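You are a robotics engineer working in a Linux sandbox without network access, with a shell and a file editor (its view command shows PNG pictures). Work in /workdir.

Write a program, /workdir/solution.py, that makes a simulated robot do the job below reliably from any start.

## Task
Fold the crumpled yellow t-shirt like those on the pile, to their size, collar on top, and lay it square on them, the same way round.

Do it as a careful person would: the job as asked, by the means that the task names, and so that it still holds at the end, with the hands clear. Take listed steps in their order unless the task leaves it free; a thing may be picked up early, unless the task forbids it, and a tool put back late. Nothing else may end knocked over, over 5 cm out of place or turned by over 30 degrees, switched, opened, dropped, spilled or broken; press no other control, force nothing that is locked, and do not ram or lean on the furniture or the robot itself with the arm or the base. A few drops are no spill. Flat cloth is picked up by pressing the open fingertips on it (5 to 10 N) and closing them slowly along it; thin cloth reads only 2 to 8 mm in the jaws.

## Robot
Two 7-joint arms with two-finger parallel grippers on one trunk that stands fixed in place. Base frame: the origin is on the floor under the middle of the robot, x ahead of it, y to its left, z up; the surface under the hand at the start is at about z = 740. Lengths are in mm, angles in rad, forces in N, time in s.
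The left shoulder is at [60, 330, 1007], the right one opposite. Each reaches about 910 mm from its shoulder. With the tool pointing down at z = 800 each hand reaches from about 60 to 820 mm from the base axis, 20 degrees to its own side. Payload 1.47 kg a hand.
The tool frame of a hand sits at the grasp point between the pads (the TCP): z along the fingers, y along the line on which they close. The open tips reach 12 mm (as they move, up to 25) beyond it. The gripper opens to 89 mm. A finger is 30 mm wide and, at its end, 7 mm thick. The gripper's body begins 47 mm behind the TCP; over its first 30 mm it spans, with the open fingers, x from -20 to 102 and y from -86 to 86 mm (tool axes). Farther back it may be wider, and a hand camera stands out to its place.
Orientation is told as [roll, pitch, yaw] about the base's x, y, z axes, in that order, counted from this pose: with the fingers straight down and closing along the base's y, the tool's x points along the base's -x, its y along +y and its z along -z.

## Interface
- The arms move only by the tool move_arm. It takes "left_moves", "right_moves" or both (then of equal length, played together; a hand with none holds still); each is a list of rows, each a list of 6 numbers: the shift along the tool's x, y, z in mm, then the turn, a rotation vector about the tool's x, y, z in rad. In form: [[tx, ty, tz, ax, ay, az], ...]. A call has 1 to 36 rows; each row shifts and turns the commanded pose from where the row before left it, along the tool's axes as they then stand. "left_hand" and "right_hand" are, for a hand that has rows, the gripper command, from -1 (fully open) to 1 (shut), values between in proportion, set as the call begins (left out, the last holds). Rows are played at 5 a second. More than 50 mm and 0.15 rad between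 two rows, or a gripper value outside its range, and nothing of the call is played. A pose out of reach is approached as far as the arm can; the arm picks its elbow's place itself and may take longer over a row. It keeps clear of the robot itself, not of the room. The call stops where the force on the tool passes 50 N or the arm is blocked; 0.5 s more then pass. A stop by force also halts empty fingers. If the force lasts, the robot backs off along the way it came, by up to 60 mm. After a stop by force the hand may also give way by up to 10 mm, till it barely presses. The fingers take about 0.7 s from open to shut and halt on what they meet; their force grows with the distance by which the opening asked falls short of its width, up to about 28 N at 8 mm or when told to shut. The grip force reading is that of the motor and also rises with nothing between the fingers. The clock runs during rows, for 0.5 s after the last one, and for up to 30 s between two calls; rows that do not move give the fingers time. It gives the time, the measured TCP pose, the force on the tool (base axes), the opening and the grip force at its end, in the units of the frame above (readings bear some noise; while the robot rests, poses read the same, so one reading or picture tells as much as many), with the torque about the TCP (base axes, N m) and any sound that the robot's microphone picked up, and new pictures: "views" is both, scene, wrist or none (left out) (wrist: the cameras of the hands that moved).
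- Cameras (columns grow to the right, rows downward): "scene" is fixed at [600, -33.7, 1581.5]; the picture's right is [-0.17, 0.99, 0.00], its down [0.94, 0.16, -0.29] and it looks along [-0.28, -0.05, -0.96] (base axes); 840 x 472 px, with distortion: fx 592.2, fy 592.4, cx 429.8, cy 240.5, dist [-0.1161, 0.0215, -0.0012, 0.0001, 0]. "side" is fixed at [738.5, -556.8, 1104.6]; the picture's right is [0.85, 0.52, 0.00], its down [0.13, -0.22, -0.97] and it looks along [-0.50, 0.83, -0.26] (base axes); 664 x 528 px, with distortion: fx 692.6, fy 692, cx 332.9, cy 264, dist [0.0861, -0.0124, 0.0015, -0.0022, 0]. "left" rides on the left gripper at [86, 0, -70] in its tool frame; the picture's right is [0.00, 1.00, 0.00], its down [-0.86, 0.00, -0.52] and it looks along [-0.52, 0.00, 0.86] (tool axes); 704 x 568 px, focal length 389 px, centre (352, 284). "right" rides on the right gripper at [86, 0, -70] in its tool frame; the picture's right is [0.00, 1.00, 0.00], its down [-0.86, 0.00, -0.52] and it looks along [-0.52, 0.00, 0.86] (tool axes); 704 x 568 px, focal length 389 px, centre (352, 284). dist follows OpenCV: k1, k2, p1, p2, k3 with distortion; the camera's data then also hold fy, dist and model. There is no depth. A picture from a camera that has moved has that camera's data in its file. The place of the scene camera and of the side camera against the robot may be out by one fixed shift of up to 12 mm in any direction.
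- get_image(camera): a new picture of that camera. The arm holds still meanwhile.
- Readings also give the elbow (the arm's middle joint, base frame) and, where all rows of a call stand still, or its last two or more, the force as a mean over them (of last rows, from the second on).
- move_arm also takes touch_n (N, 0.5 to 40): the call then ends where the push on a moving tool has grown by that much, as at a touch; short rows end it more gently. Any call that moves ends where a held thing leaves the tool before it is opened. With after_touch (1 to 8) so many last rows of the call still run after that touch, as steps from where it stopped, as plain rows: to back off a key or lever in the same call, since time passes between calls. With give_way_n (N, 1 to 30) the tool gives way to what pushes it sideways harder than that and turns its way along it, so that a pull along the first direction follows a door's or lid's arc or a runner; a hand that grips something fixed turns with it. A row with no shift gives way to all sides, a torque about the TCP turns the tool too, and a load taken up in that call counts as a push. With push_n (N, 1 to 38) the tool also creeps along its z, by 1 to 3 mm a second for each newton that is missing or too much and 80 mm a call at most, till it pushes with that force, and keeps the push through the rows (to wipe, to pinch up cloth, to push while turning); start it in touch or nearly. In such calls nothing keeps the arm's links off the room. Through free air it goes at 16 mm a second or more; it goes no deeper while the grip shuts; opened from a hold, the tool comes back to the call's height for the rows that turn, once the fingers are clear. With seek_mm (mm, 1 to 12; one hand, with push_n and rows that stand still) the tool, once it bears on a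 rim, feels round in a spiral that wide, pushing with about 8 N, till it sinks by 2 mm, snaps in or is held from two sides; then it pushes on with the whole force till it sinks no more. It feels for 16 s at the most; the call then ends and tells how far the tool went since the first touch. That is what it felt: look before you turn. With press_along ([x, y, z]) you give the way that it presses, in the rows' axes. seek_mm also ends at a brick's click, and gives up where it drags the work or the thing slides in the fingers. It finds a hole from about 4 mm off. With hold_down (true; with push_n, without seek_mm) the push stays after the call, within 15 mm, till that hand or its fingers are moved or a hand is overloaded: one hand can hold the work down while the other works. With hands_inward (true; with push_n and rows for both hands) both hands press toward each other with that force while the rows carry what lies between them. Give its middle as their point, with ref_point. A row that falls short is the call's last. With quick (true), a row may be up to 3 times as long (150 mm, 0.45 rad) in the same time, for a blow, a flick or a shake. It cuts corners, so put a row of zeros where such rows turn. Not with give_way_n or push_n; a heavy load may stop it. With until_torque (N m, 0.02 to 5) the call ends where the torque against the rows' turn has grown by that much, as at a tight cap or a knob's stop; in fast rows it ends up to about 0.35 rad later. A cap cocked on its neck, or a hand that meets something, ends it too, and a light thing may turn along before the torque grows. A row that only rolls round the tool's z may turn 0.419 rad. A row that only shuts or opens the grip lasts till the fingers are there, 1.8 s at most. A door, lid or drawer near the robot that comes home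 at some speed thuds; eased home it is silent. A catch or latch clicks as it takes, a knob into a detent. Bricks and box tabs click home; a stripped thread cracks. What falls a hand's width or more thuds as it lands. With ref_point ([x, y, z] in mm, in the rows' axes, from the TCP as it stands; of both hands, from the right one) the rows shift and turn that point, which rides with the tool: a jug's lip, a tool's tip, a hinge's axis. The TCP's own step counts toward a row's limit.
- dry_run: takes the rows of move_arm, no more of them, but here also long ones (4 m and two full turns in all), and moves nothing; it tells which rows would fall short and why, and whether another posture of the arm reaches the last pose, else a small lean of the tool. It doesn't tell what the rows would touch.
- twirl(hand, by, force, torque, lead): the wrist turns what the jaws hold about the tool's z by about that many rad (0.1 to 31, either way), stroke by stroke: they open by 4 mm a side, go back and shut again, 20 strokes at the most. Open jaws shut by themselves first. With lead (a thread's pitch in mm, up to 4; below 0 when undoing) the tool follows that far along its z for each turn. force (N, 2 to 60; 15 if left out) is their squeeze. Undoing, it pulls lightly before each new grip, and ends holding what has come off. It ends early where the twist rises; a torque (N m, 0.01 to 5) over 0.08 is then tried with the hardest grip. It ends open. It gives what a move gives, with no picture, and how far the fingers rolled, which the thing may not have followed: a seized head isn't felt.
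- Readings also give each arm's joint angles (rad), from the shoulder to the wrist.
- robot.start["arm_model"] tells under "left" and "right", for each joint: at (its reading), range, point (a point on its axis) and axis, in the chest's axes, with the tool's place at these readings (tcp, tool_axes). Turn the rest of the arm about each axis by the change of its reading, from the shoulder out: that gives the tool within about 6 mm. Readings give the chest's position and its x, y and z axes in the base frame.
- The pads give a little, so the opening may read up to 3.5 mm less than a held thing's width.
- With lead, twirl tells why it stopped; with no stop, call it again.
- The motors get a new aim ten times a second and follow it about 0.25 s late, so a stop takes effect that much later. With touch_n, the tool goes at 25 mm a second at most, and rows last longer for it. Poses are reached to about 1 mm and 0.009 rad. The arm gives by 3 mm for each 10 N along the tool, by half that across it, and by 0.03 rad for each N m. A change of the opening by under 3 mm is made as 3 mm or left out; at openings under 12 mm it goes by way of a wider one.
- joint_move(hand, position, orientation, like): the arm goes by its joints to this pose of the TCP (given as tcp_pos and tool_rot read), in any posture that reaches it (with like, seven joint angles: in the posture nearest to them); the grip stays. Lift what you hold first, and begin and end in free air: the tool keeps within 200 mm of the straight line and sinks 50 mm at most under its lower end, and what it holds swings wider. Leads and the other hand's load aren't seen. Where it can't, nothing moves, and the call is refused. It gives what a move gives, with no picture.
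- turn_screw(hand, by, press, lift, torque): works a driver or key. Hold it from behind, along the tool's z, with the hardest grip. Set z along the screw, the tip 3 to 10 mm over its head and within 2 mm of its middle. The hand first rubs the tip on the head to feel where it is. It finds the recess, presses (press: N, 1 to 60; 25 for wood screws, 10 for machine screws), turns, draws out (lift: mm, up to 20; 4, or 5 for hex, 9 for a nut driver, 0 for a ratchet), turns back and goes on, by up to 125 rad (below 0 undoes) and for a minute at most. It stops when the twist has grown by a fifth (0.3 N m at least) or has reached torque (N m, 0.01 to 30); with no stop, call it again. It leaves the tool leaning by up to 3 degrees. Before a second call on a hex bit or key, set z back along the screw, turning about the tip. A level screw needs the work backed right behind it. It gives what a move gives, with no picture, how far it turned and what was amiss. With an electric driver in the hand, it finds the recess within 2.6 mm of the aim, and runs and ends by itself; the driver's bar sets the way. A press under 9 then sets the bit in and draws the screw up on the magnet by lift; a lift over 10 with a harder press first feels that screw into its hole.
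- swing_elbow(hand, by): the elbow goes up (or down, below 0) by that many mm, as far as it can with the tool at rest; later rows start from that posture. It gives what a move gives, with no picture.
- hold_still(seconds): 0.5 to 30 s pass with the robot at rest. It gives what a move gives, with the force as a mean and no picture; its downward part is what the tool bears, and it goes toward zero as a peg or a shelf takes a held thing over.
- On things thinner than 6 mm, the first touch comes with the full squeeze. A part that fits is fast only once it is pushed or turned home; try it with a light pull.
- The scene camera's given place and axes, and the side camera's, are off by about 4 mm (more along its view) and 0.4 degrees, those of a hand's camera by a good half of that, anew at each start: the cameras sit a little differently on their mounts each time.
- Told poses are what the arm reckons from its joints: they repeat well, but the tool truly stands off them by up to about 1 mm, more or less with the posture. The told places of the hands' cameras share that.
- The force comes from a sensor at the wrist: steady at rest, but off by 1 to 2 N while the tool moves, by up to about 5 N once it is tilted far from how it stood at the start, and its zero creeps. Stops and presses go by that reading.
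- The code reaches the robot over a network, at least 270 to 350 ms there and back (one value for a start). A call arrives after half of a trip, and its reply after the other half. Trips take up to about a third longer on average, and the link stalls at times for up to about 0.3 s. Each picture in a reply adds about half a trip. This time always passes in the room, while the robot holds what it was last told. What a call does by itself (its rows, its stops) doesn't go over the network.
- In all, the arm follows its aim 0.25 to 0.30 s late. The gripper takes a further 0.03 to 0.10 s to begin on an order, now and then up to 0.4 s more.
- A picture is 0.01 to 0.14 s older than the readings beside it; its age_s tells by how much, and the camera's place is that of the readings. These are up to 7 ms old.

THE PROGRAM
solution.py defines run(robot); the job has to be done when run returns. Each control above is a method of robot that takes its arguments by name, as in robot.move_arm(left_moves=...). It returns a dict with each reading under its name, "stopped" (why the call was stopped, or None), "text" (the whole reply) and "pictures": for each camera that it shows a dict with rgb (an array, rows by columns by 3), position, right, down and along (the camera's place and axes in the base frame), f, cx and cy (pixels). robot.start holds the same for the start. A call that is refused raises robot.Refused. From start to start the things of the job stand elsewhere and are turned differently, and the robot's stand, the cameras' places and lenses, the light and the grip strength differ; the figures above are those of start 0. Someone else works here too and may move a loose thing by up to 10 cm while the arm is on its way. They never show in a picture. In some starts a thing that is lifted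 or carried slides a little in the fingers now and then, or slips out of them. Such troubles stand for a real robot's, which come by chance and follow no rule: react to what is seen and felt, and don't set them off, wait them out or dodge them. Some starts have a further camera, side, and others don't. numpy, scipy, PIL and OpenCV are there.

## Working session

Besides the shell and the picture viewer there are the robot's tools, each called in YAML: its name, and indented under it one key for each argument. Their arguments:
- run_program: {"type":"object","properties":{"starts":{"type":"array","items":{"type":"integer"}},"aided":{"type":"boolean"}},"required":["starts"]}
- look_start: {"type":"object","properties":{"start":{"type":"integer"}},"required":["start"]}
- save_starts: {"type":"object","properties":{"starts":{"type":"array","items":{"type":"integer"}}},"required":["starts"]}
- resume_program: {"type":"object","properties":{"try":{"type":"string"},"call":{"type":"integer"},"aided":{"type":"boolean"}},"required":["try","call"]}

Start 0 reads:
t: 0.0
left_tcp_pos: [433.4, 161.6, 1016.6]
left_tool_rot: [0.0, 0.0, -0.002]
left_ft_force: [0.0, 0.0, 0.0]
left_torque: [0.0, 0.0, 0.0]
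left_opening: 88.9
left_gripper_force: 0.1
left_joint angles: [0.689, -0.236, -0.241, 2.138, -0.059, 1.234, -2.669]
left_elbow: [53.1, 352.0, 1304.0]
right_tcp_pos: [360.6, -151.5, 1095.5]
right_tool_rot: [0.002, 0.002, 0.0]
right_ft_force: [0.0, 0.0, 0.0]
right_torque: [0.0, 0.0, 0.0]
right_opening: 88.9
right_gripper_force: 0.1
right_joint angles: [1.009, -0.466, -0.358, 2.086, -0.157, 1.497, -2.443]
right_elbow: [29.0, -413.9, 1290.9]
chest position: [0.1, 0.0, 1007.0]
chest axes: [[1.0, -0.0002, 0.0], [0.0002, 1.0, 0.0], [0.0, 0.0, 1.0]]
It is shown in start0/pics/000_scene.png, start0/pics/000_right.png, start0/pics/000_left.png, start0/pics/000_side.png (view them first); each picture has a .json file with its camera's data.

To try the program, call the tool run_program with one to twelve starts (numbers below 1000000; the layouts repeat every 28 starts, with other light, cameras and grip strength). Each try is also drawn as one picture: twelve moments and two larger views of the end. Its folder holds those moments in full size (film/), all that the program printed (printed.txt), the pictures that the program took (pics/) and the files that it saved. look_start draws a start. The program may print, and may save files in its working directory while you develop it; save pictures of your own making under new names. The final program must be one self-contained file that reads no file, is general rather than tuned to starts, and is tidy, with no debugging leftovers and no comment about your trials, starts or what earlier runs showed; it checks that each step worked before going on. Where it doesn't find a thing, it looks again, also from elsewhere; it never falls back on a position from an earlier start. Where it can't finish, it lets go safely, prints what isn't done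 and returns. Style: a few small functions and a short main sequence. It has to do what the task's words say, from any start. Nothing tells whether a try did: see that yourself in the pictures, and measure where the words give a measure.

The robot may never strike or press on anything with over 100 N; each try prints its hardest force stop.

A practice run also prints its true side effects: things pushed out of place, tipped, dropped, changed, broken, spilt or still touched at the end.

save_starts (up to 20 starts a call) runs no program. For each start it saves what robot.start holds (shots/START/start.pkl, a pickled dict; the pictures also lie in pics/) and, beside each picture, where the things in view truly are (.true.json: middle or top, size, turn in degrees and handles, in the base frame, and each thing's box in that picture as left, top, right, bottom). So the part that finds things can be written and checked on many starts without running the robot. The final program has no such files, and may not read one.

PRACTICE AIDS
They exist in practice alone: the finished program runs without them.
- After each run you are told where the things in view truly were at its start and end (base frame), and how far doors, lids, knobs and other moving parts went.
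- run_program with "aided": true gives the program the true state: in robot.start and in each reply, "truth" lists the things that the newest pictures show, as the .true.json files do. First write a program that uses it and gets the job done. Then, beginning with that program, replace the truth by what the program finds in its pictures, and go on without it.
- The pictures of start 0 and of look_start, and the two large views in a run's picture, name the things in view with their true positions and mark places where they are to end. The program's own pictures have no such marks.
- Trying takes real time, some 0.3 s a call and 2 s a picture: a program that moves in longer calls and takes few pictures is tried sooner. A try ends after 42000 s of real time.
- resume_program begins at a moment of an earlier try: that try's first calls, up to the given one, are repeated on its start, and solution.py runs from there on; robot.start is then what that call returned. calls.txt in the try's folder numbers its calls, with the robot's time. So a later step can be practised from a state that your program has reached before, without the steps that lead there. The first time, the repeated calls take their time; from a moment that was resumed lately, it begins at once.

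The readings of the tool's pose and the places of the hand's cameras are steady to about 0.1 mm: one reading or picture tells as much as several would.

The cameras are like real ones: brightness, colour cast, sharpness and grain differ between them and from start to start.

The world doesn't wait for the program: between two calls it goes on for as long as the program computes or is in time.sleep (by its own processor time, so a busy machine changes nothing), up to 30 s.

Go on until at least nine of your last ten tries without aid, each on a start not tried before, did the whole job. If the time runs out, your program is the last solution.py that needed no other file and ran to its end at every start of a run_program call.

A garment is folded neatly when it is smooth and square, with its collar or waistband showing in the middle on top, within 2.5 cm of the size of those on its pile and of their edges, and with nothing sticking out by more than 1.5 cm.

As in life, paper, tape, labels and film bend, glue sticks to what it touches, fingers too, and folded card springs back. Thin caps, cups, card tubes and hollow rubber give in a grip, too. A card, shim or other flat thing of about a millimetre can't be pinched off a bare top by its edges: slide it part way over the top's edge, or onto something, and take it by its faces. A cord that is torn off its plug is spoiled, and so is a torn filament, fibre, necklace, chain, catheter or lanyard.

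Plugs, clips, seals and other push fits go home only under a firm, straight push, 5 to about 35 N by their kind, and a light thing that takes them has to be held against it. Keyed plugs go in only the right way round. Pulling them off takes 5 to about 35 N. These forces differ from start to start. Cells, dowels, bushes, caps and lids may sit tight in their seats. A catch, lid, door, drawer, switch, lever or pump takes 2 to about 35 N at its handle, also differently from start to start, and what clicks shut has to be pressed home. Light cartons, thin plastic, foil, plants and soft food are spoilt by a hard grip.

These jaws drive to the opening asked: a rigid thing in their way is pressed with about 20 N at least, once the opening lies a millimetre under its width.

```bash
cd /workdir && ls -laR . | head -50 && cat start0/pics/*.json; nproc; free -g; python3 -V
```

```text
.:
total 16
drwxr-xr-x  4 agent agent 4096 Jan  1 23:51 .
drwxr-xr-x 22 root  root  4096 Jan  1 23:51 ..
drwxr-xr-x  2 agent agent 4096 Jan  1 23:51 pics
drwxr-xr-x  3 agent agent 4096 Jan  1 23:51 start0

./pics:
total 8
drwxr-xr-x 2 agent agent 4096 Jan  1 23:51 .
drwxr-xr-x 4 agent agent 4096 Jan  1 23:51 ..

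./start0:
total 12
drwxr-xr-x 3 agent agent 4096 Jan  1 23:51 .
drwxr-xr-x 4 agent agent 4096 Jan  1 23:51 ..
drwxr-xr-x 2 agent agent 4096 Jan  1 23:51 pics

./start0/pics:
total 1892
drwxr-xr-x 2 agent agent   4096 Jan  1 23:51 .
drwxr-xr-x 3 agent agent   4096 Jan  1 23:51 ..
-rw-r--r-- 1 agent agent    191 Jan  1  1970 000_left.json
-rw-r--r-- 1 agent agent 513340 Jan  1  1970 000_left.png
-rw-r--r-- 1 agent agent    193 Jan  1  1970 000_right.json
-rw-r--r-- 1 agent agent 514746 Jan  1  1970 000_right.png
-rw-r--r-- 1 agent agent    274 Jan  1  1970 000_scene.json
-rw-r--r-- 1 agent agent 508421 Jan  1  1970 000_scene.png
-rw-r--r-- 1 agent agent    274 Jan  1  1970 000_side.json
-rw-r--r-- 1 agent agent 366673 Jan  1  1970 000_side.png
{"position": [347.1, 162.1, 1087.2], "right": [0.0021, 1.0, -0.0013], "down": [0.856, -0.0011, 0.517], "along": [0.517, -0.0022, -0.856], "f": 389.2, "cx": 352.0, "cy": 284.0, "age_s": 0.113}{"position": [273.9, -151.2, 1166.8], "right": [0.0013, 1.0, 0.0003], "down": [0.8566, -0.0013, 0.516], "along": [0.516, -0.0005, -0.8566], "f": 389.2, "cx": 352.0, "cy": 284.0, "age_s": 0.105}{"position": [600.0, -33.7, 1581.5], "right": [-0.1693, 0.9856, 0.0], "down": [0.9438, 0.1622, -0.288], "along": [-0.2839, -0.0488, -0.9576], "f": 592.2, "cx": 429.8, "cy": 240.5, "fy": 592.4, "dist": [-0.1161, 0.0215, -0.0012, 0.0001, 0], "model": "radial", "age_s": 0.095}{"position": [738.5, -556.8, 1104.6], "right": [0.8549, 0.5188, 0.0], "down": [0.133, -0.2193, -0.9666], "along": [-0.5014, 0.8263, -0.2565], "f": 692.6, "cx": 332.9, "cy": 264.0, "fy": 692.0, "dist": [0.0861, -0.0124, 0.0015, -0.0022, 0], "model": "radial", "age_s": 0.111}2
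               total        used        free      shared  buff/cache   available
Mem:               3           0           3           0           0           3
Swap:              0           0           0
Python 3.13.15
```

View /workdir/start0/pics/000_scene.png

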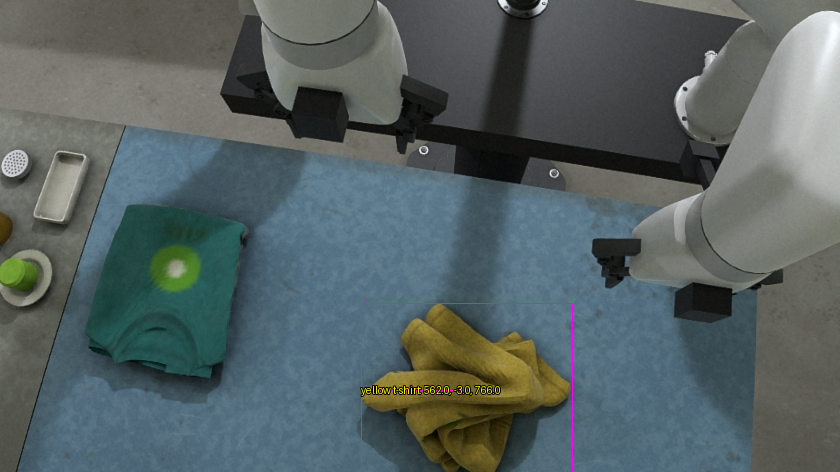

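View /workdir/start0/pics/000_right.png

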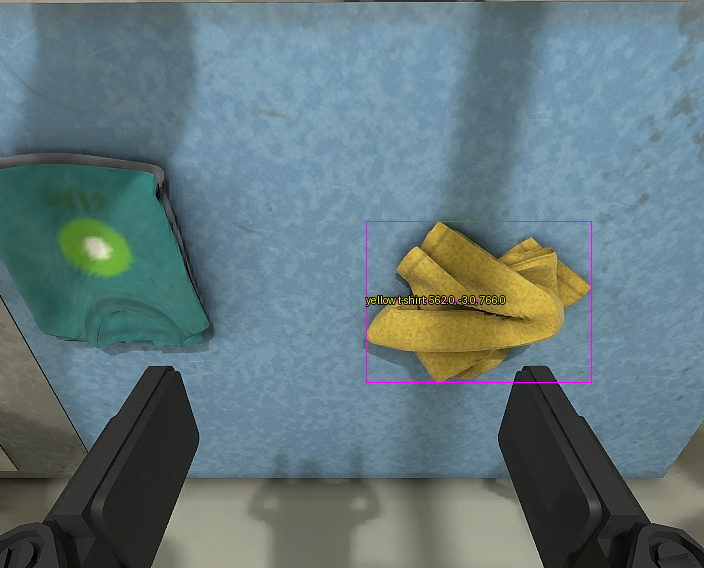

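View /workdir/start0/pics/000_left.png

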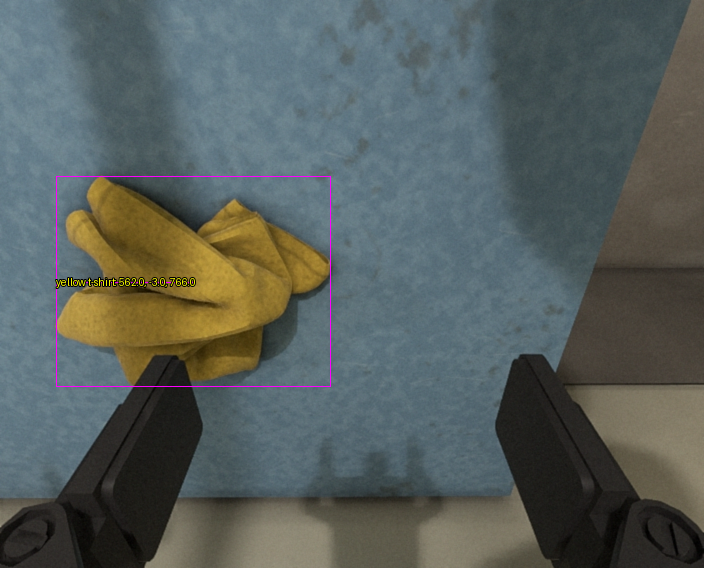

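View /workdir/start0/pics/000_side.png

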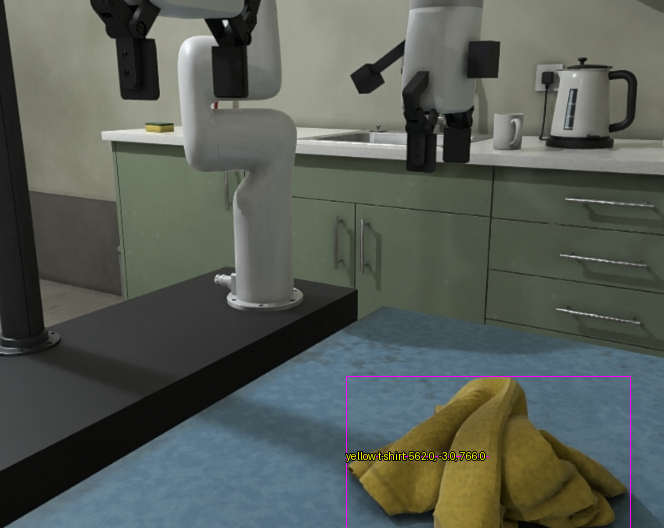

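save_starts:
  starts: [0,1,2,3,4,5,6,7,8,9,10,11,12,13]

```text
shots/0: start.pkl, pics/000_scene.true.json, pics/000_right.true.json, pics/000_left.true.json, pics/000_side.true.json
shots/1: start.pkl, pics/000_scene.true.json, pics/000_right.true.json, pics/000_left.true.json, pics/000_side.true.json
shots/2: start.pkl, pics/000_scene.true.json, pics/000_right.true.json, pics/000_left.true.json, pics/000_side.true.json
shots/3: start.pkl, pics/000_scene.true.json, pics/000_right.true.json, pics/000_left.true.json, pics/000_side.true.json
shots/4: start.pkl, pics/000_scene.true.json, pics/000_right.true.json, pics/000_left.true.json, pics/000_side.true.json
shots/5: start.pkl, pics/000_scene.true.json, pics/000_right.true.json, pics/000_left.true.json, pics/000_side.true.json
shots/6: start.pkl, pics/000_scene.true.json, pics/000_right.true.json, pics/000_left.true.json, pics/000_side.true.json
shots/7: start.pkl, pics/000_scene.true.json, pics/000_right.true.json, pics/000_left.true.json, pics/000_side.true.json
shots/8: start.pkl, pics/000_scene.true.json, pics/000_right.true.json, pics/000_left.true.json, pics/000_side.true.json
shots/9: start.pkl, pics/000_scene.true.json, pics/000_right.true.json, pics/000_left.true.json, pics/000_side.true.json
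shots/10: start.pkl, pics/000_scene.true.json, pics/000_right.true.json, pics/000_left.true.json, pics/000_side.true.json
shots/11: start.pkl, pics/000_scene.true.json, pics/000_right.true.json, pics/000_left.true.json, pics/000_side.true.json
shots/12: start.pkl, pics/000_scene.true.json, pics/000_right.true.json, pics/000_left.true.json, pics/000_side.true.json
shots/13: start.pkl, pics/000_scene.true.json, pics/000_right.true.json, pics/000_left.true.json, pics/000_side.true.json
```

```bash
cd /workdir && pip list 2>/dev/null; which gcc g++ cc clang rustc; lscpu | head -40
```

```text
which: no gcc in (/usr/local/sbin:/usr/local/bin:/usr/sbin:/usr/bin:/sbin:/bin)
which: no g++ in (/usr/local/sbin:/usr/local/bin:/usr/sbin:/usr/bin:/sbin:/bin)
which: no cc in (/usr/local/sbin:/usr/local/bin:/usr/sbin:/usr/bin:/sbin:/bin)
which: no clang in (/usr/local/sbin:/usr/local/bin:/usr/sbin:/usr/bin:/sbin:/bin)
which: no rustc in (/usr/local/sbin:/usr/local/bin:/usr/sbin:/usr/bin:/sbin:/bin)
bash: lscpu: command not found
```

save_starts:
  starts: [14,15,16,17,18,19,20,21,22,23,24,25,26,27]

```text
shots/14: start.pkl, pics/000_scene.true.json, pics/000_right.true.json, pics/000_left.true.json, pics/000_side.true.json
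shots/15: start.pkl, pics/000_scene.true.json, pics/000_right.true.json, pics/000_left.true.json, pics/000_side.true.json
shots/16: start.pkl, pics/000_scene.true.json, pics/000_right.true.json, pics/000_left.true.json, pics/000_side.true.json
shots/17: start.pkl, pics/000_scene.true.json, pics/000_right.true.json, pics/000_left.true.json, pics/000_side.true.json
shots/18: start.pkl, pics/000_scene.true.json, pics/000_right.true.json, pics/000_left.true.json, pics/000_side.true.json
shots/19: start.pkl, pics/000_scene.true.json, pics/000_right.true.json, pics/000_left.true.json, pics/000_side.true.json
shots/20: start.pkl, pics/000_scene.true.json, pics/000_right.true.json, pics/000_left.true.json, pics/000_side.true.json
shots/21: start.pkl, pics/000_scene.true.json, pics/000_right.true.json, pics/000_left.true.json, pics/000_side.true.json
shots/22: start.pkl, pics/000_scene.true.json, pics/000_right.true.json, pics/000_left.true.json, pics/000_side.true.json
shots/23: start.pkl, pics/000_scene.true.json, pics/000_right.true.json, pics/000_left.true.json, pics/000_side.true.json
shots/24: start.pkl, pics/000_scene.true.json, pics/000_right.true.json, pics/000_left.true.json, pics/000_side.true.json
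shots/25: start.pkl, pics/000_scene.true.json, pics/000_right.true.json, pics/000_left.true.json, pics/000_side.true.json
shots/26: start.pkl, pics/000_scene.true.json, pics/000_right.true.json, pics/000_left.true.json, pics/000_side.true.json
shots/27: start.pkl, pics/000_scene.true.json, pics/000_right.true.json, pics/000_left.true.json, pics/000_side.true.json
```

```bash
cd /workdir && mkdir -p dev && cat > dev/mont.py <<'E'
import sys,cv2,numpy as np
def mont(files,out,cols=4,w=480,labels=None):
    ims=[]
    for i,f in enumerate(files):
        im=cv2.imread(f) if isinstance(f,str) else f
        h=int(im.shape[0]*w/im.shape[1])
        im=cv2.resize(im,(w,h),interpolation=cv2.INTER_AREA)
        lab=labels[i] if labels else (f if isinstance(f,str) else str(i))
        cv2.putText(im,str(lab)[-40:],(4,16),cv2.FONT_HERSHEY_SIMPLEX,0.5,(0,0,255),1,cv2.LINE_AA)
        ims.append(im)
    H=max(i.shape[0] for i in ims)
    ims=[np.pad(i,((0,H-i.shape[0]),(0,0),(0,0))) for i in ims]
    while len(ims)%cols: ims.append(np.zeros_like(ims[0]))
    cv2.imwrite(out,np.vstack([np.hstack(ims[i:i+cols]) for i in range(0,len(ims),cols)]))
if __name__=='__main__':
    mont(sys.argv[4:],sys.argv[1],int(sys.argv[2]),int(sys.argv[3]))
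E
python3 dev/mont.py /tmp/a.png 4 480 $(for i in $(seq 0 15); do echo shots/$i/pics/000_scene.png; done)
python3 dev/mont.py /tmp/b.png 4 480 $(for i in $(seq 16 27); do echo shots/$i/pics/000_scene.png; done)
python3 -c "
import pickle,json,numpy as np
for i in range(28):
    d=pickle.load(open(f'shots/{i}/start.pkl','rb'))
    t=json.load(open(f'shots/{i}/pics/000_scene.true.json'))['things']
    p=d['pictures']['scene']
    print(i,d['left_tcp_pos'],d['right_tcp_pos'],p['position'],p['along'],round(p['f']),p['rgb'].shape,list(d['pictures']),[ (x['name'],x['centre'],x['top_z'],x['lies_open']) for x in t], d['chest position'])
"; python3 -c "import mujoco; print(mujoco.__version__)"
```

```text
0 [433.4, 161.6, 1016.6] [360.6, -151.5, 1095.5] [ 600.   -33.7 1581.5] [-0.2839 -0.0488 -0.9576] 592 (472, 840, 3) ['scene', 'right', 'left', 'side'] [('yellow t-shirt', [562.0, -3.0, 766.0], 820.0, 0.2)] [0.1, 0.0, 1007.0]
3.10.0Traceback (most recent call last):
  File "<string>", line 7, in <module>
    print(i,d['left_tcp_pos'],d['right_tcp_pos'],p['position'],p['along'],round(p['f']),p['rgb'].shape,list(d['pictures']),[ (x['name'],x['centre'],x['top_z'],x['lies_open']) for x in t], d['chest position'])
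                                                                                                                                                    ~^^^^^^^^^
KeyError: 'top_z'
```

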